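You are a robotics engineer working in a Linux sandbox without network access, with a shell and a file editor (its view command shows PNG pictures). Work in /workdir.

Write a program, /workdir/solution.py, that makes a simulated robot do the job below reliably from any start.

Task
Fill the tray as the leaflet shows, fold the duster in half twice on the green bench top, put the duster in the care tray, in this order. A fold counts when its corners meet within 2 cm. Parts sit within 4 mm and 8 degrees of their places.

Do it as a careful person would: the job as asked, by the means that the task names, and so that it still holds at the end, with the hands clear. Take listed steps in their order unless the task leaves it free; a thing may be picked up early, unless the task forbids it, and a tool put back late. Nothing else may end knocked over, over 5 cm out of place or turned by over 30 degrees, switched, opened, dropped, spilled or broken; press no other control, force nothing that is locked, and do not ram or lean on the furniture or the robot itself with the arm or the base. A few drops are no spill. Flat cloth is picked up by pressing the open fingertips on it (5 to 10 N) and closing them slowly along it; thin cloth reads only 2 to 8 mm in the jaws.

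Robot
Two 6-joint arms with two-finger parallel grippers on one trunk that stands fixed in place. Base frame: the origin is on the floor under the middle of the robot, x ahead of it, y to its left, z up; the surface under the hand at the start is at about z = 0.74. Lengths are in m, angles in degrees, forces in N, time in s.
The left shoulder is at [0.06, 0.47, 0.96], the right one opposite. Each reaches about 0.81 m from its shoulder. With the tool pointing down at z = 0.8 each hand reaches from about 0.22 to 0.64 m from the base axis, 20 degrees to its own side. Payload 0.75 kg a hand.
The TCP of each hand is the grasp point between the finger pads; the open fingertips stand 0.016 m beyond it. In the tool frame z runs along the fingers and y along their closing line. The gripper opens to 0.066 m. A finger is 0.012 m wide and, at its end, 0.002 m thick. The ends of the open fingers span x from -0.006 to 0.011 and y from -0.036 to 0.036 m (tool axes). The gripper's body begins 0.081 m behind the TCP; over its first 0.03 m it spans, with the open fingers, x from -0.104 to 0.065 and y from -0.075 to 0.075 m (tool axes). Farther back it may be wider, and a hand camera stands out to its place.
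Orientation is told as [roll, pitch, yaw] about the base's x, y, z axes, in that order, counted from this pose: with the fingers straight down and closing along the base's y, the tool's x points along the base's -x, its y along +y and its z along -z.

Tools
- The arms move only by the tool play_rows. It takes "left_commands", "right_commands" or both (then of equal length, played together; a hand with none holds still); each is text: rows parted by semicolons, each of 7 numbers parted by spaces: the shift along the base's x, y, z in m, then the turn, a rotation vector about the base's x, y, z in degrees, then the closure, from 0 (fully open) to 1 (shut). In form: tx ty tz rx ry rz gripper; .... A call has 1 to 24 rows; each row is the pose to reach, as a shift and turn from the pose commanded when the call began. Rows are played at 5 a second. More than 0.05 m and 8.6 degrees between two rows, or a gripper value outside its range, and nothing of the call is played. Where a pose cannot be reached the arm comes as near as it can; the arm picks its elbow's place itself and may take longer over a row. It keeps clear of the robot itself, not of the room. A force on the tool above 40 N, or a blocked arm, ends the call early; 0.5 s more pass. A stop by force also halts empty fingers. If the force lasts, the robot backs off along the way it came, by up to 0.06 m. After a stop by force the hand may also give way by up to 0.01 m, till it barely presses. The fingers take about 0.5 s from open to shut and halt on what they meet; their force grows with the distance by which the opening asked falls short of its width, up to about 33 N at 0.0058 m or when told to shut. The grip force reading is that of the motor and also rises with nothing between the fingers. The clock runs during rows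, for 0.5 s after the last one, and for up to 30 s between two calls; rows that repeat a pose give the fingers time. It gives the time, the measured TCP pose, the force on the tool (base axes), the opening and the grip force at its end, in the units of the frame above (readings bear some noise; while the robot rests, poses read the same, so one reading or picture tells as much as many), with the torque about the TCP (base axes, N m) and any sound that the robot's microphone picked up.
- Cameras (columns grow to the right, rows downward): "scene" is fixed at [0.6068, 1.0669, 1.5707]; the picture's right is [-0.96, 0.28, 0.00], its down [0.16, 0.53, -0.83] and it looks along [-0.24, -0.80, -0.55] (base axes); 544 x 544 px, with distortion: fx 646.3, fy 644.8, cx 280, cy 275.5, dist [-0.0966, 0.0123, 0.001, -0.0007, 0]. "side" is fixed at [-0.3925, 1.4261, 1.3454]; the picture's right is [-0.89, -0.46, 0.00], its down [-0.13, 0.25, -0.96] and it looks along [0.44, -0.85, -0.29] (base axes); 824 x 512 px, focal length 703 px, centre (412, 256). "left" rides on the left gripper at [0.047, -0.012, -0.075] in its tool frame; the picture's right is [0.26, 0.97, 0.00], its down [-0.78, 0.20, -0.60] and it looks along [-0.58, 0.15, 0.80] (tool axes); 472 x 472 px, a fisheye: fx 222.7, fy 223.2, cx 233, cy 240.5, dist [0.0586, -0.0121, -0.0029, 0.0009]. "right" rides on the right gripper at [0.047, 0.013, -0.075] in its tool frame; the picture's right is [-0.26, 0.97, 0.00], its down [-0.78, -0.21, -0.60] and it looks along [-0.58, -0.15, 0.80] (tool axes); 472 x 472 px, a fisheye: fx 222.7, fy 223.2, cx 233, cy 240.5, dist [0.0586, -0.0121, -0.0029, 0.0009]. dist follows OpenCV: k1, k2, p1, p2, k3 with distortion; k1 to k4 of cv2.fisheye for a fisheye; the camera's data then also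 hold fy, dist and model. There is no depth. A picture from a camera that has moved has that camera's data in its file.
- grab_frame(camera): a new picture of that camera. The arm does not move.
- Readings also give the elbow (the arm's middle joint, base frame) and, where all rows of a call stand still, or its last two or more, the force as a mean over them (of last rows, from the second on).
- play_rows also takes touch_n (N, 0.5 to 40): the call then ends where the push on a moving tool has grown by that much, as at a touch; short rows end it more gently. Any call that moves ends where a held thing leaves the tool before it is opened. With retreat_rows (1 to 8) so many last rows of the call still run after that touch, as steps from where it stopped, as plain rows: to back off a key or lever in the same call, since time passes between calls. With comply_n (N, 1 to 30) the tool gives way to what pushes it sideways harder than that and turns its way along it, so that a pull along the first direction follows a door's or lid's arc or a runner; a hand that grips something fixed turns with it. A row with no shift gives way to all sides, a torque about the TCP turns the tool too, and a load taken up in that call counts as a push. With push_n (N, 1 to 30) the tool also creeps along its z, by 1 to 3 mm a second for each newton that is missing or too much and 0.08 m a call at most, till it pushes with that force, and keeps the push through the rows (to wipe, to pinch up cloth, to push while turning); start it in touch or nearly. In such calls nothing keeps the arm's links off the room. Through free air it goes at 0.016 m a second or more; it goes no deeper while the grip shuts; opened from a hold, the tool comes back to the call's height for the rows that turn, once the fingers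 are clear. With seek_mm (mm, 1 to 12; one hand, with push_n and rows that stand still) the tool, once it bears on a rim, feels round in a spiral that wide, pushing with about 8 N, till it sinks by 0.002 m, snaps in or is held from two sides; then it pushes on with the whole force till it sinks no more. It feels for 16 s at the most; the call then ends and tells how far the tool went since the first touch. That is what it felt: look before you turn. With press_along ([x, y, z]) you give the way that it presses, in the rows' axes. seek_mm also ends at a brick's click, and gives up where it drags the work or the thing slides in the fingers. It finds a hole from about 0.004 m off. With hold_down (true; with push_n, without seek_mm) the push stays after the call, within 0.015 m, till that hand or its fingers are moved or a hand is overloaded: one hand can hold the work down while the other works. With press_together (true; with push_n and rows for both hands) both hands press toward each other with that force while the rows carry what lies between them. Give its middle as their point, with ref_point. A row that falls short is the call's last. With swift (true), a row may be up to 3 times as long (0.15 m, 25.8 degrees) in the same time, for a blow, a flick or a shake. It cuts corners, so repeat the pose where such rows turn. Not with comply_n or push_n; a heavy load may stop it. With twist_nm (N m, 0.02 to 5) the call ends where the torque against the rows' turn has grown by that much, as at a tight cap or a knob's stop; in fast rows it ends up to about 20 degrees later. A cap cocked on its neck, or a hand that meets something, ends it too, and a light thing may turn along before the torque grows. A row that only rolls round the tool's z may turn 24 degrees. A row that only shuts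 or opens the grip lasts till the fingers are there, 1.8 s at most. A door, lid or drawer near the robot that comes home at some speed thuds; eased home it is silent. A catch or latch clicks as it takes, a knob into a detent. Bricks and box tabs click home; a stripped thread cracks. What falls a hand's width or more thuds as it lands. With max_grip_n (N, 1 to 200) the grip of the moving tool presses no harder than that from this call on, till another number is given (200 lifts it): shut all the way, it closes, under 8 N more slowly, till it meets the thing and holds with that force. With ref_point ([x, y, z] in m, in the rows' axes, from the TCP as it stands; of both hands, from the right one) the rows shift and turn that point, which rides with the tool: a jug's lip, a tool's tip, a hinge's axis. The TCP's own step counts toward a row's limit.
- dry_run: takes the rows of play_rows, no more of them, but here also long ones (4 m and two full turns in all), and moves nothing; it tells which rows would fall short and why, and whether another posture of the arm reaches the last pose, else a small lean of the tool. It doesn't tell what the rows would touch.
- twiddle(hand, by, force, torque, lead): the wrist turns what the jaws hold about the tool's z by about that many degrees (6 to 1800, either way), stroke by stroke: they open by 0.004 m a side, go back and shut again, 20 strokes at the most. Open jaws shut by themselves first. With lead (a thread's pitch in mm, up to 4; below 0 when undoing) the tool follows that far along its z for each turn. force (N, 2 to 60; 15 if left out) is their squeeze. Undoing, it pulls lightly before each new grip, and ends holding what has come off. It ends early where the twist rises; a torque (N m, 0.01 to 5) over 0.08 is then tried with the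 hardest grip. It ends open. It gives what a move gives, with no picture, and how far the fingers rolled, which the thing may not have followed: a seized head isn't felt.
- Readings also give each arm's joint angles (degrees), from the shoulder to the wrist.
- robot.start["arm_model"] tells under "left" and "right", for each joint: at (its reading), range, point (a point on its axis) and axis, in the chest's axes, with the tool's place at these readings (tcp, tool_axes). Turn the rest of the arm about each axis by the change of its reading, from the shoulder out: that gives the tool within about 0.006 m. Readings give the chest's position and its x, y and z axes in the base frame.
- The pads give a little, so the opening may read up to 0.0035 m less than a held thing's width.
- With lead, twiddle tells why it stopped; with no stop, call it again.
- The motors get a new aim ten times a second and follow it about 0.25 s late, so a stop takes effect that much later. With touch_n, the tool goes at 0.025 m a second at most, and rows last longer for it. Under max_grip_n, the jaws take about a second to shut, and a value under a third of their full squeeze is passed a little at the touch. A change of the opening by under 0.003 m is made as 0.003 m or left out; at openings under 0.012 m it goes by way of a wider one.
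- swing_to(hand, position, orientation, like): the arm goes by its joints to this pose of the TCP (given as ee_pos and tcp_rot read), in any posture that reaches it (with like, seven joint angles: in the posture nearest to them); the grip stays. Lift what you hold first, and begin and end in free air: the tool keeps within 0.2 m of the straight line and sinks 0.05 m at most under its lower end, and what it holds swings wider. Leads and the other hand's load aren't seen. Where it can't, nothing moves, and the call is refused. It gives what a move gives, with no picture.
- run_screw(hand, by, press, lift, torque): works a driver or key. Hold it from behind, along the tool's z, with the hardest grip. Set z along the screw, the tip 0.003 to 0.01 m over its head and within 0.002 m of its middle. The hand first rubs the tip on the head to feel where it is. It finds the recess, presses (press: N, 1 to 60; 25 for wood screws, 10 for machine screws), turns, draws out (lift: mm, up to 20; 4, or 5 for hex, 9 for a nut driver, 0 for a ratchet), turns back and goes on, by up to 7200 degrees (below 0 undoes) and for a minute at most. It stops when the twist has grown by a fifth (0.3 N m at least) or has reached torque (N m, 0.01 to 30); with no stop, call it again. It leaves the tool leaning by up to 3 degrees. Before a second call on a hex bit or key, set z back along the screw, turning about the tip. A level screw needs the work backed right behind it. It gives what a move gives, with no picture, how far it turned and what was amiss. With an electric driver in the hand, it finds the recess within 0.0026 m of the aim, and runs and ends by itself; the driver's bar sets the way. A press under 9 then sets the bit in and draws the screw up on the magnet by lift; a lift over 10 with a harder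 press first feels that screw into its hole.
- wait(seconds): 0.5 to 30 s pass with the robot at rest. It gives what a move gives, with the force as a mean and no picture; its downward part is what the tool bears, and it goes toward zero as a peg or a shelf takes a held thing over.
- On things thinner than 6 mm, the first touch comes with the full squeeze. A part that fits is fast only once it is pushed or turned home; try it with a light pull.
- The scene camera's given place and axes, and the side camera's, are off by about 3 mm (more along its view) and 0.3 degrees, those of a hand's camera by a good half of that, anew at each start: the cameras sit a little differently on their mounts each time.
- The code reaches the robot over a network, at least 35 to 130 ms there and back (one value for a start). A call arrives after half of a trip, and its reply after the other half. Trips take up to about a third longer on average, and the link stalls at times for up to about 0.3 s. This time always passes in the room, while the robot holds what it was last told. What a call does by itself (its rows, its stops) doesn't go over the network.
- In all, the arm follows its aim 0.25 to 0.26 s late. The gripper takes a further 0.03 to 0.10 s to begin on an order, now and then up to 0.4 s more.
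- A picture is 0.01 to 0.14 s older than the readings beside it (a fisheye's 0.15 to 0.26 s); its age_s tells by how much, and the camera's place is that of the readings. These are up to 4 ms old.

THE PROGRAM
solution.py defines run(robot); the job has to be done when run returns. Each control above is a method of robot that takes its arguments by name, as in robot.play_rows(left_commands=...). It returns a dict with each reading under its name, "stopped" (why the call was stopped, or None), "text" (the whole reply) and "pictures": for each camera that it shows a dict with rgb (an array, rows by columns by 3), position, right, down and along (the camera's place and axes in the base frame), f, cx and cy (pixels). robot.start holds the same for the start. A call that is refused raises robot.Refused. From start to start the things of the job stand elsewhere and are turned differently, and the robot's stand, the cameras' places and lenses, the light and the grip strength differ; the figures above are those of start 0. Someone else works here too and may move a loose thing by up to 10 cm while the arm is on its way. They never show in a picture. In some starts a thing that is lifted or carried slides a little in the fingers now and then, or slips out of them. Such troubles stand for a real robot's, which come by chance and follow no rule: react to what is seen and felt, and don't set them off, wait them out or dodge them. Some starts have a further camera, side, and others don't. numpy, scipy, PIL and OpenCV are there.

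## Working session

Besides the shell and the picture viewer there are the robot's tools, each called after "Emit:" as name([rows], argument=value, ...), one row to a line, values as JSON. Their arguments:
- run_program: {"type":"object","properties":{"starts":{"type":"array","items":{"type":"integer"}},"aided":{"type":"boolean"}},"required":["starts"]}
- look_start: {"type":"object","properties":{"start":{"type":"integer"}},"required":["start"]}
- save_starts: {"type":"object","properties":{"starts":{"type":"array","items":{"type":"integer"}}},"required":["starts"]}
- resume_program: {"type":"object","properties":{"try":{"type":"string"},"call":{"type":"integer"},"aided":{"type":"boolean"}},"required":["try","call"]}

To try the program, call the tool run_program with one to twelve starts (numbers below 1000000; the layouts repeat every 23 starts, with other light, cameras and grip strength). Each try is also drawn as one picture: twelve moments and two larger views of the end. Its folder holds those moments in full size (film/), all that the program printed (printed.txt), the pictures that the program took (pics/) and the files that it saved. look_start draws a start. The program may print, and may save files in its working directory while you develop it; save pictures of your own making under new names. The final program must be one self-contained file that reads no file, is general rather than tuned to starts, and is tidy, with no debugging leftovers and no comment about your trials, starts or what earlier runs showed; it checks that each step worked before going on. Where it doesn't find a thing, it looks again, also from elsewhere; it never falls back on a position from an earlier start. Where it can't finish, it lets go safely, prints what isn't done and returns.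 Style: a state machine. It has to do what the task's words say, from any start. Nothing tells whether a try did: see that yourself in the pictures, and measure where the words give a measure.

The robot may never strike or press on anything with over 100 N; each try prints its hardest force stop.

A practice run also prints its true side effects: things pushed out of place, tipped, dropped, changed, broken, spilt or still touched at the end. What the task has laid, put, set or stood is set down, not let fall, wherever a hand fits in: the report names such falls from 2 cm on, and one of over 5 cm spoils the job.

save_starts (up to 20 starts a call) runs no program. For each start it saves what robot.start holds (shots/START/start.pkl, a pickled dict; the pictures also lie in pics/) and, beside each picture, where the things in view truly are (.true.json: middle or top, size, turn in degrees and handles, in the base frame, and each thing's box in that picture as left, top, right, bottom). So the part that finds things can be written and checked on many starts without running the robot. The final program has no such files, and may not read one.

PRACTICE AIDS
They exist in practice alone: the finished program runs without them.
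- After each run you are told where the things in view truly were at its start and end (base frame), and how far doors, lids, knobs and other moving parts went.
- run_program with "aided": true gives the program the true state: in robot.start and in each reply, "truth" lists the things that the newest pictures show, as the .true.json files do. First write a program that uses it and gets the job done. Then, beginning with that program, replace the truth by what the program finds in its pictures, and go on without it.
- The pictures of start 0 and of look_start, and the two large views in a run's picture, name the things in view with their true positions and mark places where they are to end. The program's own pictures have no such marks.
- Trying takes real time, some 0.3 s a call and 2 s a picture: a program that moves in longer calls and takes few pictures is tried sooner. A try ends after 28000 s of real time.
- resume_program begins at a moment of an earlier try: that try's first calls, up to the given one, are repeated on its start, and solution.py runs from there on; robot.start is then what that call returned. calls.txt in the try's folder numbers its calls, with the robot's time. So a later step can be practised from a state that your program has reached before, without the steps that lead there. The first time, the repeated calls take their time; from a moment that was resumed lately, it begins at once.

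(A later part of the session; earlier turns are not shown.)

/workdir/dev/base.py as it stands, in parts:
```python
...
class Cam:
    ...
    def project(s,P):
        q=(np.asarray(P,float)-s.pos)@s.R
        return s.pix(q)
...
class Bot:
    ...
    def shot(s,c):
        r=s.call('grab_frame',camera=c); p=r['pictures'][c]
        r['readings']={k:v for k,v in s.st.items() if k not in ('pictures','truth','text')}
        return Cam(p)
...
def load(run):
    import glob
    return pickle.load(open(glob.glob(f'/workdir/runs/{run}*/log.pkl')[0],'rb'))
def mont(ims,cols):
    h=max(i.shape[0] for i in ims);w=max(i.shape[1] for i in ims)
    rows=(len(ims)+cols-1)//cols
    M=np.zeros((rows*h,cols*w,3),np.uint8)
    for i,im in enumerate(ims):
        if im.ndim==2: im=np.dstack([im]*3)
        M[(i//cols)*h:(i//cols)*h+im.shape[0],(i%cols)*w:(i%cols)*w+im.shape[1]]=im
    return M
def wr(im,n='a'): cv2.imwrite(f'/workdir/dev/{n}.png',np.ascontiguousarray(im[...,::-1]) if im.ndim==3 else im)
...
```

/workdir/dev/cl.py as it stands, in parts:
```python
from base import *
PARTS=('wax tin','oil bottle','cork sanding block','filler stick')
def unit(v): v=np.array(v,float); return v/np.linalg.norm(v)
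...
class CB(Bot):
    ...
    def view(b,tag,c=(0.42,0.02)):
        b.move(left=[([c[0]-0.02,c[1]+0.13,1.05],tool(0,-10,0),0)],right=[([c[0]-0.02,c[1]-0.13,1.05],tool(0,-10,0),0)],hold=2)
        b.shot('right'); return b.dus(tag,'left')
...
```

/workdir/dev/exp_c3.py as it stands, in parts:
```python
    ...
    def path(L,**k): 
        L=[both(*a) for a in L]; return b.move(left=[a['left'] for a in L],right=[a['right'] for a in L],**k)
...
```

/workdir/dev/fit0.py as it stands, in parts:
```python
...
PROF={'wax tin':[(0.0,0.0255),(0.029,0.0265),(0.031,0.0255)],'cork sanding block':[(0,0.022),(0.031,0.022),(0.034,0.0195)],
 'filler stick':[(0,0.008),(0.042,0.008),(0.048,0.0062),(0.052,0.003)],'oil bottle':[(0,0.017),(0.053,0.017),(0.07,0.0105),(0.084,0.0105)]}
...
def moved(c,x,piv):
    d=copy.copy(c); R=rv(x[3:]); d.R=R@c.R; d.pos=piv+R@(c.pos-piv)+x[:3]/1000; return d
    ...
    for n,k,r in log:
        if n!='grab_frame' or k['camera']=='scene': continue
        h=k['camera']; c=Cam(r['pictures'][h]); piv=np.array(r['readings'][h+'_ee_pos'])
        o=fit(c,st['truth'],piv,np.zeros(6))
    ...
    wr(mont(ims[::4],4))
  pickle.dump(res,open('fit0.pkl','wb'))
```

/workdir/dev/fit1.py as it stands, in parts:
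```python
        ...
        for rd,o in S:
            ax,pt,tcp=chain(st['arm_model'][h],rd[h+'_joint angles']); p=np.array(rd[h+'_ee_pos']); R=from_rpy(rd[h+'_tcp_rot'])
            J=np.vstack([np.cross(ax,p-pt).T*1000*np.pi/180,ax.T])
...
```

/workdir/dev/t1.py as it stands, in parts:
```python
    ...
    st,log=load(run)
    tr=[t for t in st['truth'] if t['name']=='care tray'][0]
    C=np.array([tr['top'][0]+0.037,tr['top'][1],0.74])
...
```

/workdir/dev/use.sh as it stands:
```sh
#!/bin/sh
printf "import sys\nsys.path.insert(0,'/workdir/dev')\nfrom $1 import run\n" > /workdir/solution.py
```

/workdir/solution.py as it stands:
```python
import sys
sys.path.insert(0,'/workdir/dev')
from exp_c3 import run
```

View /workdir/dev/a.png

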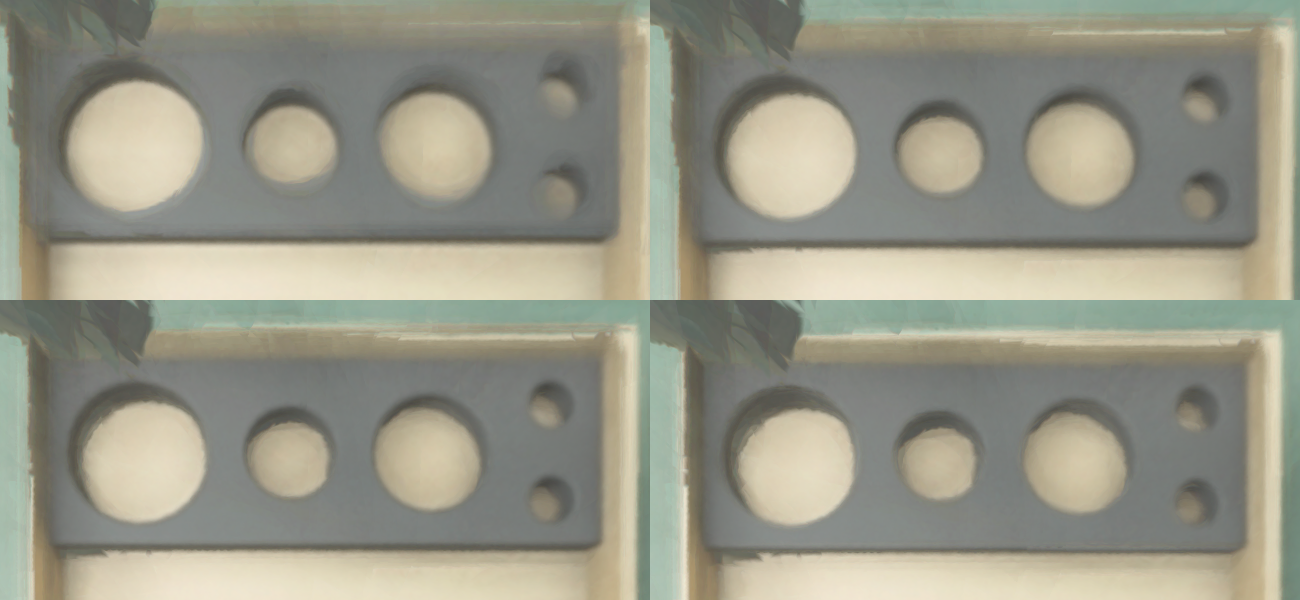

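```bash
cd /workdir/dev; cat > t2.py <<'E'
from fit0 import *
res=pickle.load(open('fit0.pkl','rb'))
V={n:[] for n in PROF}
for run in res:
    st,log=load(run)
    for n,k,r in log:
        if n!='grab_frame' or k['camera']=='scene': continue
        h=k['camera']
        c=Cam(r['pictures'][h]); p=np.array(r['readings'][h+'_ee_pos'])
        o=[o for hh,rd,o in res[run] if hh==h and rd[h+'_ee_pos']==r['readings'][h+'_ee_pos']]
        if not o or o[0][3]>0.35: continue
        c=moved(c,o[0][0],p)
        for t in st['truth']:
            if t['name'] in PROF:
                C=np.array(t['centre']); u=c.project(C); d=C-c.pos
                if 30<u[1]<190 and 60<u[0]<410: V[t['name']].append((np.linalg.norm(d),np.degrees(np.arctan2(np.hypot(*d[:2]),-d[2])),c,C))
ims=[]
for n,L in V.items():
    L.sort(key=lambda x:x[0]/(0.2+np.sin(np.radians(x[1]))))
    for d,a,c,C in L[:3]+sorted(L,key=lambda x:x[0])[:1]:
        # rectify on the vertical plane through the axis facing the camera
        f=(C-c.pos)*[1,1,0]; f/=np.linalg.norm(f); s=np.array([f[1],-f[0],0])
        z=(C-c.pos)/d; up=np.cross(s,z)
        U,W=np.meshgrid(np.arange(-0.04,0.04,0.00033),np.arange(0.05,-0.05,-0.00033))
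        uv=c.project(C+U[...,None]*s+W[...,None]*up).astype(np.float32)
        im=cv2.remap(c.rgb,uv[...,0],uv[...,1],cv2.INTER_CUBIC); cv2.putText(im,f'{d:.2f} {a:.0f}',(2,14),0,0.5,(255,0,0)); ims.append(im)
wr(mont(ims,8)[::1])
E
python3 t2.py
```

```text
(no output)
```

View /workdir/dev/a.png

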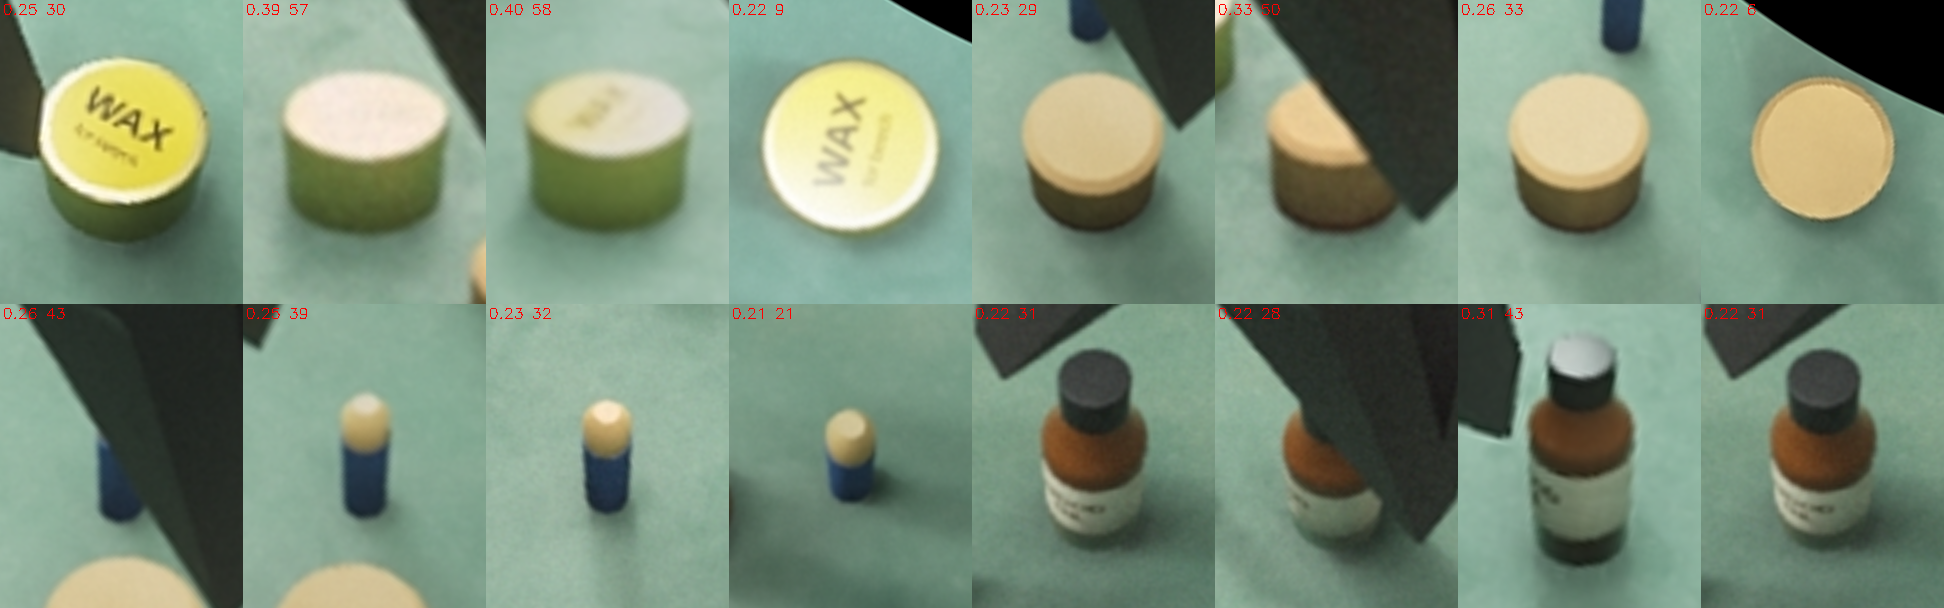

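```bash
cd /workdir/dev; python3 fit1.py; cat mock.py show.py; python3 - <<'E'
from base import *
st,log=load('004_start0')
print(log[1][2]['text']); print({k:v for k,v in log[2][2]['pictures']['left'].items() if k!='rgb'} if log[2][2].get('pictures') else None)
print(st['text'][:1500])
E
```

```text
004_start3 left 22 mean [ -1.9   0.2   4.7  -2.6   1.4   1.0] sd [  2.3   2.1   1.3   0.4   0.6   0.6]
   joint      res [  2.2   1.9   1.3   0.3   0.4   0.3] | [ -1.2  -0.8   0.4   3.0   0.1  -0.7] [  0.0   0.0  -0.0   0.0  -0.0   0.0]
   joint+tool res [  1.7   1.5   1.2   0.3   0.4   0.2] | [ -1.0  -0.1   0.2   3.0  -0.2  -0.3] [  2.2   2.5  -4.6   0.1  -0.2   0.1]
   all        res [  1.6   1.4   1.0   0.3   0.5   0.2] | [ -0.6  -1.1   1.8   3.2   0.0   0.1] [  2.5   2.5  -5.6   0.2  -0.3   0.2] [  3.9   1.1  -4.0   0.2  -0.1   0.1] [  1.0  -4.5   0.7  -1.5]
004_start3 right 22 mean [  2.5   4.0   0.9  -0.9  -2.4  -0.3] sd [  0.8   4.0   1.9   1.3   0.5   0.6]
   joint      res [  1.7   2.1   0.8   0.2   0.3   0.1] | [  1.1  -0.5   0.6  -2.3  -2.1   1.9] [ -0.0  -0.0   0.0  -0.0   0.0   0.0]
   joint+tool res [  1.8   1.4   0.8   0.2   0.3   0.1] | [  1.5  -0.9   1.4  -2.4  -2.5   1.4] [ -3.4  -2.1  -0.1  -0.1   0.2   0.8]
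   all        res [  0.7   0.5   0.4   0.1   0.2   0.1] | [  0.7  -1.3   0.2  -2.6  -1.5   1.0] [ -2.9  -2.6  -0.5  -0.2  -0.1   0.6] [ -5.8   4.9  -0.3  -0.4   0.9   0.1] [  0.7  -1.1  -0.0   0.1]
004_start10 left 14 mean [ -2.3  -6.6   3.7  -0.9  -1.8   3.5] sd [  2.1   2.2   3.0   0.8   1.3   3.0]
   joint      res [  2.5   2.5   3.5   0.6   1.1   3.0] | [  0.8  -0.9   0.8  -0.1  -1.9   4.3] [  0.0   0.0   0.0   0.0  -0.0  -0.0]
   joint+tool res [  3.7   2.4   3.1   0.8   1.6   2.8] | [  1.6  -0.3  -1.2  -2.0   0.2   3.9] [  0.8   0.1   5.3   2.5  -0.5  -1.2]
   all        res [  2.4   3.3   4.1   0.6   1.3   2.8] | [ -0.5  -5.8  -3.4  -4.0   1.9   2.4] [ -0.1   3.1   5.6   1.8  -0.7  -0.9] [-19.6 -18.5  -6.4   0.3   4.0   0.1] [  5.5   2.1   9.3  10.4]
004_start10 right 22 mean [  0.8  -1.2   2.7  -2.5  -1.7   3.1] sd [  1.7   2.9   1.4   1.4   1.9   0.9]
   joint      res [  1.4   0.9   1.1   0.4   0.3   0.2] | [  1.3  -0.4   0.2  -3.8  -0.7  -1.2] [  0.0  -0.0  -0.0  -0.0   0.0  -0.0]
   joint+tool res [  1.1   0.8   0.9   0.3   0.3   0.2] | [  1.5  -0.3   0.7  -3.8  -1.6  -0.7] [  0.2  -2.4  -3.6   0.1   0.3  -0.2]
   all        res [  0.9   0.7   0.6   0.2   0.3   0.2] | [  1.2  -0.6   0.4  -3.8  -1.2  -0.8] [ -0.0  -2.4  -4.6  -0.0  -0.0  -0.3] [ -1.0   1.5  -0.9  -0.3   0.6   0.1] [ -0.1  -0.3  -0.5  -2.7]
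004_start0 left 20 mean [ -1.5  -4.2   0.2  -4.0   1.9   1.4] sd [  2.6   2.8   2.7   1.0   1.8   0.8]
   joint      res [  2.8   2.3   2.5   0.9   1.0   0.1] | [ -1.6  -0.4   0.5   4.8  -0.9  -0.9] [ -0.0  -0.0   0.0  -0.0  -0.0   0.0]
   joint+tool res [  2.7   2.0   2.6   0.9   1.0   0.1] | [ -1.8  -0.7   0.4   5.0  -0.5  -1.1] [ -1.1  -1.9   3.3  -0.3  -0.1   0.1]
   all        res [  2.8   2.0   2.0   0.7   0.8   0.2] | [ -1.8  -4.2  -0.8   5.2  -0.4  -1.7] [ -1.1  -1.4  11.0  -0.1  -0.0  -0.2] [  1.6  -3.5   5.6   1.7   1.5   0.2] [  1.3   6.4   0.9   6.7]
004_start0 right 22 mean [  0.0   0.5   0.8   1.0   0.7  -2.8] sd [  1.0   0.7   0.9   0.3   0.7   0.3]
   joint      res [  0.8   0.7   0.9   0.1   0.2   0.1] | [ -0.5   0.0  -0.1   1.4   0.1   2.1] [  0.0  -0.0  -0.0  -0.0  -0.0   0.0]
   joint+tool res [  0.8   0.6   0.8   0.1   0.2   0.1] | [ -0.4   0.2   0.0   1.4  -0.1   1.5] [ -0.4  -0.7  -2.2  -0.1  -0.1   0.7]
   all        res [  0.8   0.5   0.7   0.1   0.2   0.1] | [ -0.4  -0.4   0.4   1.4   0.1   1.5] [ -0.8  -0.4  -1.6  -0.1   0.0   0.6] [ -1.2  -0.1  -0.6   0.0  -0.0  -0.0] [  1.1  -2.2  -0.3  -0.2]
import sys,json,os,importlib
from base import *
class Mock:
    class Refused(Exception): pass
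    def __init__(s,n=0):
        s.start=pickle.load(open(f'/workdir/shots/{n}/start.pkl','rb'))
        s.start['truth']=json.load(open(f'/workdir/shots/{n}/pics/000_scene.true.json'))['things']
        s.st={k:v for k,v in s.start.items() if k!='pictures'}
    def play_rows(s,**k):
        n=set()
        for h in('left','right'):
            if h+'_commands' in k:
                rows=np.array([[float(x) for x in r.split()] for r in k[h+'_commands'].split(';')]); assert len(rows)<=24; n.add(len(rows))
                d=np.diff(np.vstack([np.zeros(7),rows]),axis=0); m=3 if k.get('swift') else 1
                assert np.linalg.norm(d[:,:3],axis=1).max()<0.05*m,d
                assert np.isfinite(rows).all()
                r=rows[-1]; p=np.array(s.st[h+'_ee_pos'])+r[:3]; p[2]=max(p[2],0.756)
                s.st[h+'_ee_pos']=list(p); s.st[h+'_tcp_rot']=list(to_rpy(rv(r[3:6])@from_rpy(s.st[h+'_tcp_rot']))); s.st[h+'_gripper_width']=max(0.002,0.066*(1-r[6]))
        assert len(n)==1
        s.st['clock']+=0.2*len(rows)+0.5
        return dict(s.st,pictures={})
    def grab_frame(s,camera): return dict(stopped=None,pictures={camera:s.start['pictures'][camera]},truth=s.start['truth'])
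    def wait(s,seconds): return dict(s.st,pictures={})
if __name__=='__main__':
    os.chdir('/tmp'); importlib.import_module(sys.argv[1]).run(Mock())
import sys,glob,cv2,numpy as np
from base import mont
run=sys.argv[1]; pat=sys.argv[2] if len(sys.argv)>2 else '*'
sl=eval('slice('+sys.argv[3]+')') if len(sys.argv)>3 else slice(None)
fs=[f for f in sorted(sum([glob.glob(f'/workdir/runs/{run}/pics/{p}.png') for p in pat.split(',')],[])) if '/000_' not in f][sl]
cols=int(sys.argv[4]) if len(sys.argv)>4 else 4
S=1600//cols
ims=[]
for f in fs:
    im=cv2.imread(f); k=S/max(im.shape[:2]); im=cv2.resize(im,None,fx=k,fy=k,interpolation=cv2.INTER_AREA if k<1 else cv2.INTER_CUBIC)
    cv2.putText(im,f.split('/')[-1][:-4],(3,16),0,0.55,(0,0,255),2); ims.append(im)
cv2.imwrite('/workdir/dev/a.png',mont(ims,cols))
clock: 4.9
left_ee_pos: [0.4259, 0.3822, 0.8934]
left_tcp_rot: [-1.4, 0.6, -29.4]
left_ft_force: [0.4, -0.2, 0.7]
left_mean force: [0.86, -0.13, 0.67]
left_torque: [0.03, 0.05, -0.01]
left_gripper_width: 0.066
left_gripper_force: 0.0
left_joint angles: [12.9, 11.7, 0.0, 108.0, 1.4, 61.3, -17.2]
left_elbow: [0.1758, 0.4431, 1.2421]
right_ee_pos: [0.3003, -0.3974, 1.0051]
right_tcp_rot: [0.6, 0.0, 0.1]
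right_ft_force: [2.3, 0.9, -0.5]
right_mean force: [1.77, 0.38, 0.26]
right_torque: [-0.02, -0.04, 0.01]
right_gripper_width: 0.066
right_gripper_force: 0.2
right_joint angles: [16.3, -19.5, 0.0, 120.6, 0.6, 78.8, 16.0]
right_elbow: [0.018, -0.482, 1.2629]
left joints allow a turn about the tool's z of: [150.0, -190.0]
chest position: [0.0001, -0.0001, 0.9598]
chest axes: [[1.0, 0.0, 0.0], [0.0, 1.0, 0.0], [0.0, 0.0, 1.0]]
{'position': array([0.3801, 0.3958, 0.9691]), 'right': array([ 0.2519,  0.9675, -0.0231]), 'down': array([ 0.7894, -0.1916,  0.5832]), 'along': array([ 0.5598, -0.1651, -0.812 ]), 'f': 222.7, 'cx': 233.0, 'cy': 240.5, 'fy': 223.2, 'dist': array([ 0.0586, -0.0121, -0.0029,  0.0009]), 'model': 'fisheye', 'age_s': 0.209}
clock: 0.0
left_ee_pos: [0.3034, 0.1817, 1.0823]
left_tcp_rot: [0.6, 0.6, -0.1]
left_ft_force: [-0.2, -0.5, 0.0]
left_torque: [-0.02, -0.02, 0.03]
left_gripper_width: 0.066
left_gripper_force: 0.2
left_joint angles: [49.8, 4.3, 0.0, 80.5, 0.1, 96.1, 49.7]
left_elbow: [0.1129, 0.4082, 1.2549]
right_ee_pos: [0.3488, -0.0474, 0.9768]
right_tcp_rot: [-0.7, 0.6, 0.3]
right_ft_force: [0.7, 0.4, 0.2]
right_torque: [0.02, -0.02, -0.05]
right_gripper_width: 0.066
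right_gripper_force: 0.1
right_joint angles: [55.6, 33.5, 0.0, 56.6, 0.1, 90.8, 55.2]
right_elbow: [0.1819, -0.292, 1.177]
chest position: [0.0001, -0.0001, 0.9598]
chest axes: [[1.0, 0.0, 0.0], [0.0, 1.0, 0.0], [0.0, 0.0, 1.0]]
```

```bash
mkdir -p /workdir/src; cd /workdir/src; cat > s1_core.py <<'E'
import numpy as np
import cv2
from scipy.spatial.transform import Rotation

BENCH_Z = 0.74
FULL_OPEN = 0.066
TIP = 0.016                       # the fingertips stand this far beyond the TCP
UP = np.array([0.0, 0.0, 1.0])
FINGERS_DOWN = np.diag([-1.0, 1.0, -1.0])


class Setback(Exception):
    """A step did not work; the state machine decides what comes next."""


# ---------------------------------------------------------------- geometry

def unit(v):
    v = np.asarray(v, float)
    return v / (np.linalg.norm(v, axis=-1, keepdims=True) + 1e-12)


def dist(a, b):
    return float(np.linalg.norm(np.subtract(a, b)))


def heading(v):
    return float(np.degrees(np.arctan2(v[1], v[0])))


def along(angle):
    return np.array([np.cos(np.radians(angle)), np.sin(np.radians(angle)), 0.0])


def wrap(angle, period=360):
    return (angle + period / 2) % period - period / 2


def at(xy, height=0.0):
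    """The point so high above the bench."""
    return np.array([xy[0], xy[1], BENCH_Z + height])


def turn(vector):
    return Rotation.from_rotvec(vector, degrees=True).as_matrix()


def turn_vector(rot):
    return Rotation.from_matrix(rot).as_rotvec(degrees=True)


def pose(pos, rot=np.eye(3)):
    frame = np.eye(4)
    frame[:3, :3], frame[:3, 3] = rot, pos
    return frame


def apply(frame, points):
    return np.asarray(points) @ frame[:3, :3].T + frame[:3, 3]


def inverse(frame):
    return pose(-frame[:3, :3].T @ frame[:3, 3], frame[:3, :3].T)


def shifted(frame, shift):
    return pose(frame[:3, 3] + shift, frame[:3, :3])


def nudged(frame, step):
    """The frame shifted (m) and turned about its own origin (degrees)."""
    return pose(frame[:3, 3] + step[:3], turn(step[3:]) @ frame[:3, :3])


def offset(start, end):
    """The step that nudges start into end."""
    return np.r_[end[:3, 3] - start[:3, 3], turn_vector(end[:3, :3] @ start[:3, :3].T)]


def tool(pos, yaw=0.0, lean=0.0, toward=None):
    """A TCP pose with the fingers down, their tips leaning toward a heading."""
    axis = along((yaw if toward is None else toward) - 90)
    return pose(pos, turn(lean * axis) @ turn(yaw * UP) @ FINGERS_DOWN)


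# ---------------------------------------------------------------- the arms

class Arm:
    """Kinematics of one arm, with a model of how the true hand lies off its readings.

    The model's terms: six joint offsets, four sags under gravity, an offset of the tool and one of the shoulder."""

    JOINTS = [0, 1, 3, 4, 5, 6]
    SPREAD = np.array([1.3, 1.0, 1.0, 4.0, 2.0, 2.5] + [1.2] * 4
                      + [0.003] * 3 + [0.3, 0.3, 0.5] + [0.002] * 3 + [0.3] * 3)

    def __init__(self, side, start):
        model = start["arm_model"][side]
        chest = pose(start["chest position"], np.array(start["chest axes"]).T)
        self.side = side
        self.axis = unit(np.array(model["axis"])[self.JOINTS] @ chest[:3, :3].T)
        self.point = apply(chest, np.array(model["point"])[self.JOINTS])
        self.zero = np.array(model["at"])[self.JOINTS]
        self.range = np.array(model["range"])[self.JOINTS]
        self.home = chest @ pose(model["tcp"], Rotation.from_matrix(np.array(model["tool_axes"]).T).as_matrix())
        self.shoulder = self.point[1]
        self.errors = np.zeros(len(self.SPREAD))
        self.local = np.eye(4)    # what the newest picture adds to the model, in the tool's frame
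        self.aim_width = start[side + "_gripper_width"]
        self.read(start)

    def read(self, reply):
        side = self.side
        rot = Rotation.from_euler("xyz", reply[side + "_tcp_rot"], degrees=True).as_matrix()
        self.reading = pose(reply[side + "_ee_pos"], rot @ FINGERS_DOWN)
        self.joints = np.array(reply[side + "_joint angles"])[self.JOINTS]
        self.width = reply[side + "_gripper_width"]
        self.force = np.array(reply[side + "_ft_force"])

    def chain(self, joints):
        """The TCP pose, and each joint's axis and a point on it."""
        rot, shift, axes, points = np.eye(3), np.zeros(3), [], []
        for axis, point, step in zip(self.axis, self.point, turn(self.axis * (joints - self.zero)[:, None])):
            axes.append(rot @ axis)
            points.append(rot @ point + shift)
            shift = shift + rot @ (point - step @ point)
            rot = rot @ step
        return pose(shift, rot) @ self.home, np.array(axes), np.array(points)

    @staticmethod
    def jacobian(tcp, axes, points):
        return np.vstack([np.radians(np.cross(axes, tcp[:3, 3] - points)).T, axes.T])

    def correction(self, joints):
        """The transform from read to true poses in this posture, and its slope by the model's terms."""
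        tcp, axes, points = self.chain(joints)
        e = self.errors
        lever = np.einsum("ij,ij->i", np.cross(tcp[:3, 3] - points[1:5], -UP), axes[1:5])
        true, axes, points = self.chain(joints + e[:6] + np.r_[0, e[6:10] * lever, 0])
        stand = pose(self.shoulder + e[16:19], turn(e[19:])) @ pose(-self.shoulder)
        true = stand @ true @ pose(e[10:13], turn(e[13:16]))
        by_joint = self.jacobian(true, axes, points)
        by_stand = np.eye(6)
        by_stand[:3, 3:] = np.radians(np.cross(np.eye(3), true[:3, 3] - self.shoulder)).T
        slope = np.hstack([by_joint, by_joint[:, 1:5] * lever, np.kron(np.eye(2), true[:3, :3]), by_stand])
        return true @ inverse(tcp), slope

    @property
    def pose(self):
        return self.correction(self.joints)[0] @ self.reading @ self.local

    @property
    def pos(self):
        return self.pose[:3, 3]

    def solve(self, target, joints):
        """Joint angles for a read pose, found from a nearby posture."""
        for _ in range(25):
            tcp, axes, points = self.chain(joints)
            weight = np.array([200.0] * 3 + [1.0] * 3)
            miss = offset(tcp, target) * weight
            if np.abs(miss).max() < 0.02:
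                break
            slope = self.jacobian(tcp, axes, points) * weight[:, None]
            step = np.linalg.solve(slope.T @ slope + 1e-3 * np.eye(6), slope.T @ miss)
            joints = joints + step * min(1, 25 / np.abs(step).max())
        return joints

    def as_read(self, target, joints):
        """The reading at which the hand truly stands at target, and the joint angles there."""
        target = aim = target @ inverse(self.local)
        for _ in range(2):
            joints = self.solve(aim, joints)
            aim = inverse(self.correction(joints)[0]) @ target
        return aim, joints

    def azimuth(self, pos):
        return heading(np.subtract(pos[:2], self.shoulder[:2]))

    def stretch(self, target):
        """How far the wrist is from the shoulder."""
        return dist(apply(target, [0, 0, -0.2]), self.shoulder)
E
cd /workdir/dev; cat > t3.py <<'E'
import sys; sys.path.insert(0,'/workdir/src')
from s1_core import *
from base import load
np.set_printoptions(precision=2,suppress=True,linewidth=200)
for run in ('004_start0','004_start3','004_start10'):
  st,log=load(run)
  for h in ('left','right'):
    a=Arm(h,st); cmd=tool(a.reading[:3,3]); E=[];D=[]
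    for n,k,r in log:
        if n!='play_rows' or h+'_commands' not in k: continue
        row=np.array(k[h+'_commands'].split(';')[-1].split(),float); cmd=nudged(cmd,row[:6]); q0=a.joints; a.read(r)
        if any('out of reach' in x for x in r): break
        q=a.solve(a.reading,a.joints); qc=a.solve(cmd,a.joints)
        E.append(qc-q); D.append(a.joints-q0)
    E=np.array(E);D=np.array(D)
    print(run,h,len(E))
    for j in range(6):
        m=abs(D[:,j])>2; A=np.c_[np.ones(m.sum()),np.sign(D[m,j])]; x=np.linalg.lstsq(A,E[m,j],rcond=None)[0]; print('   ',j,x,round((E[m,j]-A@x).std(),2),end='')
    print()
E
python3 t3.py
```

```text
004_start0 left 23
    0 [-0.01  0.02] 0.22    1 [-0.64  0.54] 0.5    2 [0.38 0.33] 0.54    3 [-0.1   0.08] 0.15    4 [-1.04  0.17] 0.42    5 [0.16 0.18] 0.22
004_start0 right 23
    0 [0.   0.02] 0.21    1 [-0.6  0.6] 0.6    2 [0.8  0.35] 0.7    3 [-0.32  0.07] 0.23    4 [-1.41  0.28] 0.47    5 [0.35 0.09] 0.25
004_start3 left 23
    0 [0.01 0.03] 0.13    1 [-1.1   0.32] 0.68    2 [ 1.24 -0.15] 0.78    3 [-0.06  0.1 ] 0.12    4 [-1.33  0.  ] 0.4    5 [0.19 0.24] 0.17
004_start3 right 23
    0 [0.06 0.01] 0.15    1 [-0.3   0.63] 0.51    2 [0.12 0.53] 0.5    3 [-0.1   0.15] 0.18    4 [-1.03  0.29] 0.39    5 [0.36 0.21] 0.16
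004_start10 left 23
    0 [ 0.11 -0.  ] 0.15    1 [-0.28  0.4 ] 0.56    2 [0.56 0.21] 0.46    3 [-0.18  0.09] 0.11    4 [-1.5  0.1] 0.37    5 [0.44 0.13] 0.24
004_start10 right 23
    0 [-0.06  0.01] 0.2    1 [-0.77  0.63] 0.48    2 [0.23 0.19] 0.51    3 [-0.12  0.06] 0.16    4 [-0.84  0.32] 0.35    5 [0.13 0.14] 0.26
```

```bash
cd /workdir/src; cat > s2_body.py <<'E'


# ---------------------------------------------------------------- cameras

class Picture:
    """A fisheye picture of a hand camera. Its frame has x to the right, y down and z along the view."""

    def __init__(self, shot, arm):
        self.rgb = shot["rgb"]
        self.focal = np.array([shot["f"], shot["fy"]])
        self.middle = np.array([shot["cx"], shot["cy"]])
        self.bend = np.array(shot["dist"], float)
        axes = Rotation.from_matrix(np.array([shot["right"], shot["down"], shot["along"]]).T).as_matrix()
        self.mount = inverse(arm.reading) @ pose(shot["position"], axes)
        self.arm, self.reading, self.joints, self.width = arm, arm.reading, arm.joints, arm.width
        self.place(arm.pose)

    def place(self, hand):
        """Takes the picture as made with the TCP at this pose."""
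        self.hand = hand
        self.frame = hand @ self.mount
        self.pos = self.frame[:3, 3]

    def stretch(self, angle):
        return np.polyval(np.r_[self.bend[::-1], 1.0], angle * angle)

    def pixels(self, points):
        q = (np.asarray(points) - self.pos) @ self.frame[:3, :3]
        side = np.hypot(q[..., 0], q[..., 1]) + 1e-12
        angle = np.minimum(np.arctan2(side, q[..., 2]), 1.6)
        return q[..., :2] * (angle * self.stretch(angle) / side)[..., None] * self.focal + self.middle

    def rays(self, pixels):
        m = (np.asarray(pixels, float) - self.middle) / self.focal
        angle = radius = np.linalg.norm(m, axis=-1) + 1e-12
        for _ in range(5):
            angle = radius / self.stretch(angle)
        q = np.concatenate([m * (np.sin(angle) / radius)[..., None], np.cos(angle)[..., None]], axis=-1)
        return q @ self.frame[:3, :3].T

    def ground(self, pixels, height=0.0):
        """Where these pixels' rays are so high above the bench."""
        rays = self.rays(pixels)
        return self.pos + rays * ((BENCH_Z + height - self.pos[2]) / np.minimum(rays[..., 2], -0.05))[..., None]


# ---------------------------------------------------------------- motion

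class Body:
    """Moves both arms. All poses are true ones, as far as the arms' models know them."""

    def __init__(self, robot):
        self.robot = robot
        self.left, self.right = Arm("left", robot.start), Arm("right", robot.start)
        self.arms = (self.left, self.right)

    def call(self, control, **arguments):
        try:
            reply = getattr(self.robot, control)(**arguments)
        except self.robot.Refused as refusal:
            raise Setback(f"{control} was refused: {refusal}")
        if "left_ee_pos" in reply:
            for arm in self.arms:
                arm.read(reply)
        return reply

    def picture(self, arm):
        return Picture(self.call("grab_frame", camera=arm.side)["pictures"][arm.side], arm)

    def play(self, rows, **options):
        """Plays rows of (read pose, opening) for each arm; tells why they ended early, if they did."""
        origin = {arm: arm.reading for arm in rows}
        for first in range(0, len(next(iter(rows.values()))), 24):
            commands = {}
            for arm, steps in rows.items():
                steps = steps[first:first + 24]
                numbers = [np.r_[offset(origin[arm], frame), np.clip(1 - width / FULL_OPEN, 0, 1)] for frame, width in steps]
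                commands[arm.side + "_commands"] = ";".join(" ".join(f"{x:.5f}" for x in row) for row in numbers)
                origin[arm], arm.aim_width = steps[-1]
            reply = self.call("play_rows", **commands, **options)
            short = [f"{key}: {why}" for key, why in reply.items() if "out of reach" in key]
            if reply["stopped"] or short:
                return reply["stopped"] or short[0]
        return None

    def move(self, paths, step=0.04, swing=8.0, rest=0, **options):
        """Takes each arm through its waypoints, all in step. A waypoint is a pose, or a pose and an opening."""
        legs = {}
        for arm, waypoints in paths.items():
            joints, width, legs[arm] = arm.joints, arm.aim_width, [(arm.reading, arm.aim_width)]
            for waypoint in waypoints:
                target, width = waypoint if isinstance(waypoint, tuple) else (waypoint, width)
                frame, joints = arm.as_read(target, joints)
                legs[arm].append((frame, width))
        rows = {arm: [] for arm in paths}
        for i in range(len(next(iter(paths.values())))):
            steps = {arm: offset(legs[arm][i][0], legs[arm][i + 1][0]) for arm in paths}
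            count = int(max(max(dist(s[:3], 0) / step, dist(s[3:], 0) / swing) for s in steps.values())) + 1
            for arm in paths:
                (frame, width), last_width = legs[arm][i], legs[arm][i + 1][1]
                for share in np.arange(1, count + 1) / count:
                    rows[arm].append((nudged(frame, share * steps[arm]), width + share * (last_width - width)))
        return self.play({arm: steps + steps[-1:] * rest for arm, steps in rows.items()}, **options)

    def settle(self, targets, within=0.0015, tries=5):
        """Corrects the rest that soft joints leave between pose and target."""
        for _ in range(tries):
            misses = [offset(arm.pose, target) for arm, target in targets.items()]
            if all(dist(m[:3], 0) < within and dist(m[3:], 0) < 1000 * within for m in misses):
                return True
            if self.move({arm: [target] for arm, target in targets.items()}, step=0.02, rest=1):
                break
        return False

    def grip(self, widths, rest=1, **options):
        return self.play({arm: [(arm.reading, width)] * (1 + rest) for arm, width in widths.items()}, **options)
E
cd /workdir/dev; cat > fit2.py <<'E'
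import sys; sys.path.insert(0,'/workdir/src')
from s1_core import *
from base import load
import pickle
np.set_printoptions(precision=1,suppress=True,linewidth=200)
res=pickle.load(open('fit0.pkl','rb')); out={}
for run,L in res.items():
    st,log=load(run)
    for h in ('left','right'):
        a=Arm(h,st); S=[(rd,o) for hh,rd,o in L if hh==h and o[3]<0.45]
        w=np.ones(len(S))
        for it in range(12):
            A=[];Y=[];E=[]
            for rd,o in S:
                a.read(rd); true=nudged(a.reading,o[0]*np.r_[[1e-3]*3,1,1,1]); C,J=a.correction(a.joints)
                W=1/np.hypot(o[1]*0.4,[.7,.7,.7,.15,.15,.15])*np.r_[[1e3]*3,1,1,1]
                e=offset(C@a.reading,true); E.append(e); k=1/np.sqrt(1+((e*W)**2).mean()/max(1,30/2**it))
                A.append(J*W[:,None]*k); Y.append(e*W*k)
            M=np.vstack(A+[np.diag(1/a.SPREAD)]); y=np.r_[np.concatenate(Y),-a.errors/a.SPREAD]
            a.errors=a.errors+np.linalg.lstsq(M,y,rcond=None)[0]
        print(run,h,np.median(abs(np.array(E)),0)*1.48*np.r_[[1e3]*3,10,10,10],a.errors/a.SPREAD)
        out[tuple(st['left_ee_pos']),h]=a.errors
pickle.dump(out,open('theta.pkl','wb'))
E
python3 fit2.py
cat > build.sh <<'E'
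#!/bin/sh
cat /workdir/src/s*.py > /workdir/dev/sol.py
E
chmod +x build.sh; ./build.sh
cat > harness.py <<'E'
import pickle, numpy as np, time
class Rec:
    """wraps the robot, records all calls"""
    def __init__(s,robot):
        s._r=robot; s.start=robot.start; s.Refused=robot.Refused; s.truth=robot.start.get('truth'); s.f=open('calls.pkl','wb'); s.n=0; s.clock=robot.start.get('clock',0)
        pickle.dump(robot.start,s.f)
    def __getattr__(s,name):
        def f(**kw):
            r=getattr(s._r,name)(**kw); s.n+=1; s.last=r; s.clock=r.get('clock',s.clock)
            if r.get('truth') is not None: s.truth=r['truth']
            pickle.dump((name,kw,r),s.f); s.f.flush()
            return r
        return f
    def thing(s,n): return [t for t in s.truth if t['name']==n]
def calls(run):
    import glob
    f=open(glob.glob(f'/workdir/runs/{run}/calls.pkl')[0],'rb'); st=pickle.load(f); L=[]
    try:
        while True: L.append(pickle.load(f))
    except EOFError: pass
    return st,L
E
cat > exp_p1.py <<'E'
from sol import *
from harness import *
np.set_printoptions(precision=1,suppress=True,linewidth=200)
K=np.r_[[1e3]*3,1,1,1]
def run(robot):
    r=Rec(robot); b=Body(r); th=pickle.load(open('/workdir/dev/theta.pkl','rb'))
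    for a in b.arms: a.errors=th[tuple(r.start['left_ee_pos']),a.side]
    L,R=b.left,b.right
    C=np.array(r.thing('care tray')[0]['top'])+[0.037,0,0]
    things=list(r.truth)
    def exact(a,T,n=7,say=True):
        o=[]
        for i in range(n):
            m=offset(a.pose,T)*K; o.append('%.1f/%.1f'%(dist(m[:3],0),dist(m[3:],0)))
            if dist(m[:3],0)<0.6 and dist(m[3:],0)<0.8: break
            b.move({a:[T]},step=0.02,rest=1)
        if say: print('   ',' '.join(o))
    def take(a,p,gh,yaw):
        T=tool(at(p,gh),yaw)
        b.move({a:[tool(at(a.pos,0.16),yaw),(shifted(T,[0,0,0.1]),0.066)]},rest=1); b.picture(a)
        b.move({a:[shifted(T,[0,0,0.045])]},rest=1); exact(a,shifted(T,[0,0,0.045]),2,False); b.picture(a)
        b.move({a:[T]},step=0.015,rest=1); exact(a,T,3,False); b.picture(a)
        b.grip({a:0},rest=4,max_grip_n=20); b.picture(a); print(' took',a.side,a.width,offset(T,a.pose)*K)
        b.move({a:[shifted(T,[0,0,0.1])]},step=0.025,rest=1); b.picture(a)
    def put(a,p,gh,yaw,floor,w):
        T=tool(at(p,gh+floor),yaw)
        b.move({a:[shifted(T,[0,0,0.1]),shifted(T,[0,0,0.045])]},rest=1); b.picture(a)
        b.move({a:[shifted(T,[0,0,0.02])]},rest=1); exact(a,shifted(T,[0,0,0.018]),say=floor>0); b.picture(a)
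        s=b.move({a:[shifted(T,[0,0,-0.015])]},step=0.004,touch_n=5); print(' down',a.side,offset(T,a.pose)*K,a.force,(s or '')[:20]); b.picture(a)
        if floor and a.pos[2]-T[2,3]>0.005:
            s=b.play({a:[(a.reading,0)]*4},push_n=8,seek_mm=5); print(' seek',offset(T,a.pose)*K,a.force,s,[(k,v) for k,v in r.last.items() if k not in r.start and 'mean' not in k and 'allow' not in k]); b.picture(a)
        b.grip({a:w},rest=3); b.picture(a)
        b.move({a:[shifted(a.pose,[0,0,0.11])]},step=0.025,rest=1); b.picture(a)
    b.move({R:[tool([0.35,-0.35,1.0])]})
    spec=[('wax tin',0,0.023,(0.109,0.075),-45,0.062),('oil bottle',0,0.047,(0.109,0.0144),0,0.046),('cork sanding block',0,0.025,(0.109,-0.0412),45,0.054),('filler stick',0,0.043,(0.1284,-0.0904),0,0.026),('filler stick',1,0.043,(0.0904,-0.0904),0,0.026)]
    relay=np.array([0.33,-0.02])
    for n,i,gh,pk,yaw,w in spec:
        t=[t for t in things if t['name']==n][i]; print(n,r.clock)
        take(L,t['centre'],gh,L.azimuth(t['centre'])/2); put(L,relay,gh,-30,0,w)
        b.move({L:[tool([0.33,0.3,0.95],-30)]})
        take(R,relay,gh,30); put(R,C[:2]+pk,gh,yaw,0.004,w)
        b.move({R:[tool(at(C[:2]+[0.14,0],0.17))]},rest=2); b.picture(R); print('  true',(np.array(sorted(r.thing(n),key=lambda t:dist(t['centre'][:2],C[:2]+pk))[0]['centre'])-C)*1000)
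    for w in (0.066,0.05,0.035,0.016,0):
        b.move({L:[(tool([0.36,0.3,0.86],-20,-15),w)],R:[(tool([0.4,-0.05,0.86],20,-15),w)]},rest=3); b.picture(L); b.picture(R)
E
./use.sh exp_p1; sed -i 's/s.st\[h+._gripper_width.\]=max/s.st[h+"_gripper_width"]=max/' mock.py; timeout 300 python3 mock.py exp_p1 | tail -5
```

```text
004_start3 left [1.3 1.1 1.1 1.9 5.3 1.3] [-0.6 -0.1 -0.   0.8 -0.  -0.2 -0.   0.4  0.1  0.1  0.6  0.8 -0.9  0.3 -0.3  0.   0.6  0.5  0.1  0.3 -0.7  0.1]
004_start3 right [0.5 0.4 0.4 1.1 1.3 0.7] [ 0.6 -0.7  0.4 -0.6 -0.9  0.6  0.1 -0.5 -0.1 -0.1 -0.9 -0.7 -0.  -0.5 -0.2  0.1 -2.4  1.9  0.5 -1.   2.   0.1]
004_start10 left [0.8 0.9 2.4 2.5 3.7 1.7] [ 0.1 -0.6  0.2  0.2 -0.7  1.8  0.2 -0.1  0.   0.2 -0.   0.4  0.5  0.2 -0.7 -0.3 -1.2 -0.5  0.4  0.8 -1.  -0. ]
004_start10 right [0.4 0.4 0.5 0.9 1.  1.2] [ 0.9 -0.6  0.5 -1.  -0.6 -0.4 -0.  -0.6 -0.  -0.3 -0.  -0.7 -0.7 -0.   0.3 -0.1 -0.5  0.7  0.2 -0.9  1.8  0.2]
004_start0 left [1.5 0.9 1.4 2.4 4.5 0.6] [-1.2 -0.2  0.1  1.2 -0.1 -0.4 -0.7 -0.5  0.   0.1 -0.3 -0.1  0.7  0.5 -0.6  0.1 -0.3  0.4 -0.3  0.7  1.   0.3]
004_start0 right [0.4 0.5 0.5 0.9 1.2 0.6] [-0.3  0.1  0.1  0.4 -0.1  0.8  0.2 -0.4 -0.1  0.1 -0.2 -0.2 -0.5 -0.5 -0.1  0.2 -0.4 -0.1  0.3 -0.1 -0.3 -0.1]
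 down left [-20.8 -22.5  -3.2  -0.9  -0.6  -2.2] [-0.2 -0.5  0. ] 
 took right 0.002 [-2.8  4.6  1.1  0.1 -0.   0.7]
    24.4/1.5 25.1/1.5 25.1/1.5 25.1/1.5 25.1/1.5 25.1/1.5 25.1/1.5
 down right [-23.3  -2.8 -24.8  -0.3   1.1   0.9] [0.7 0.4 0.2] 
  true [-29. 478.  22.]
```

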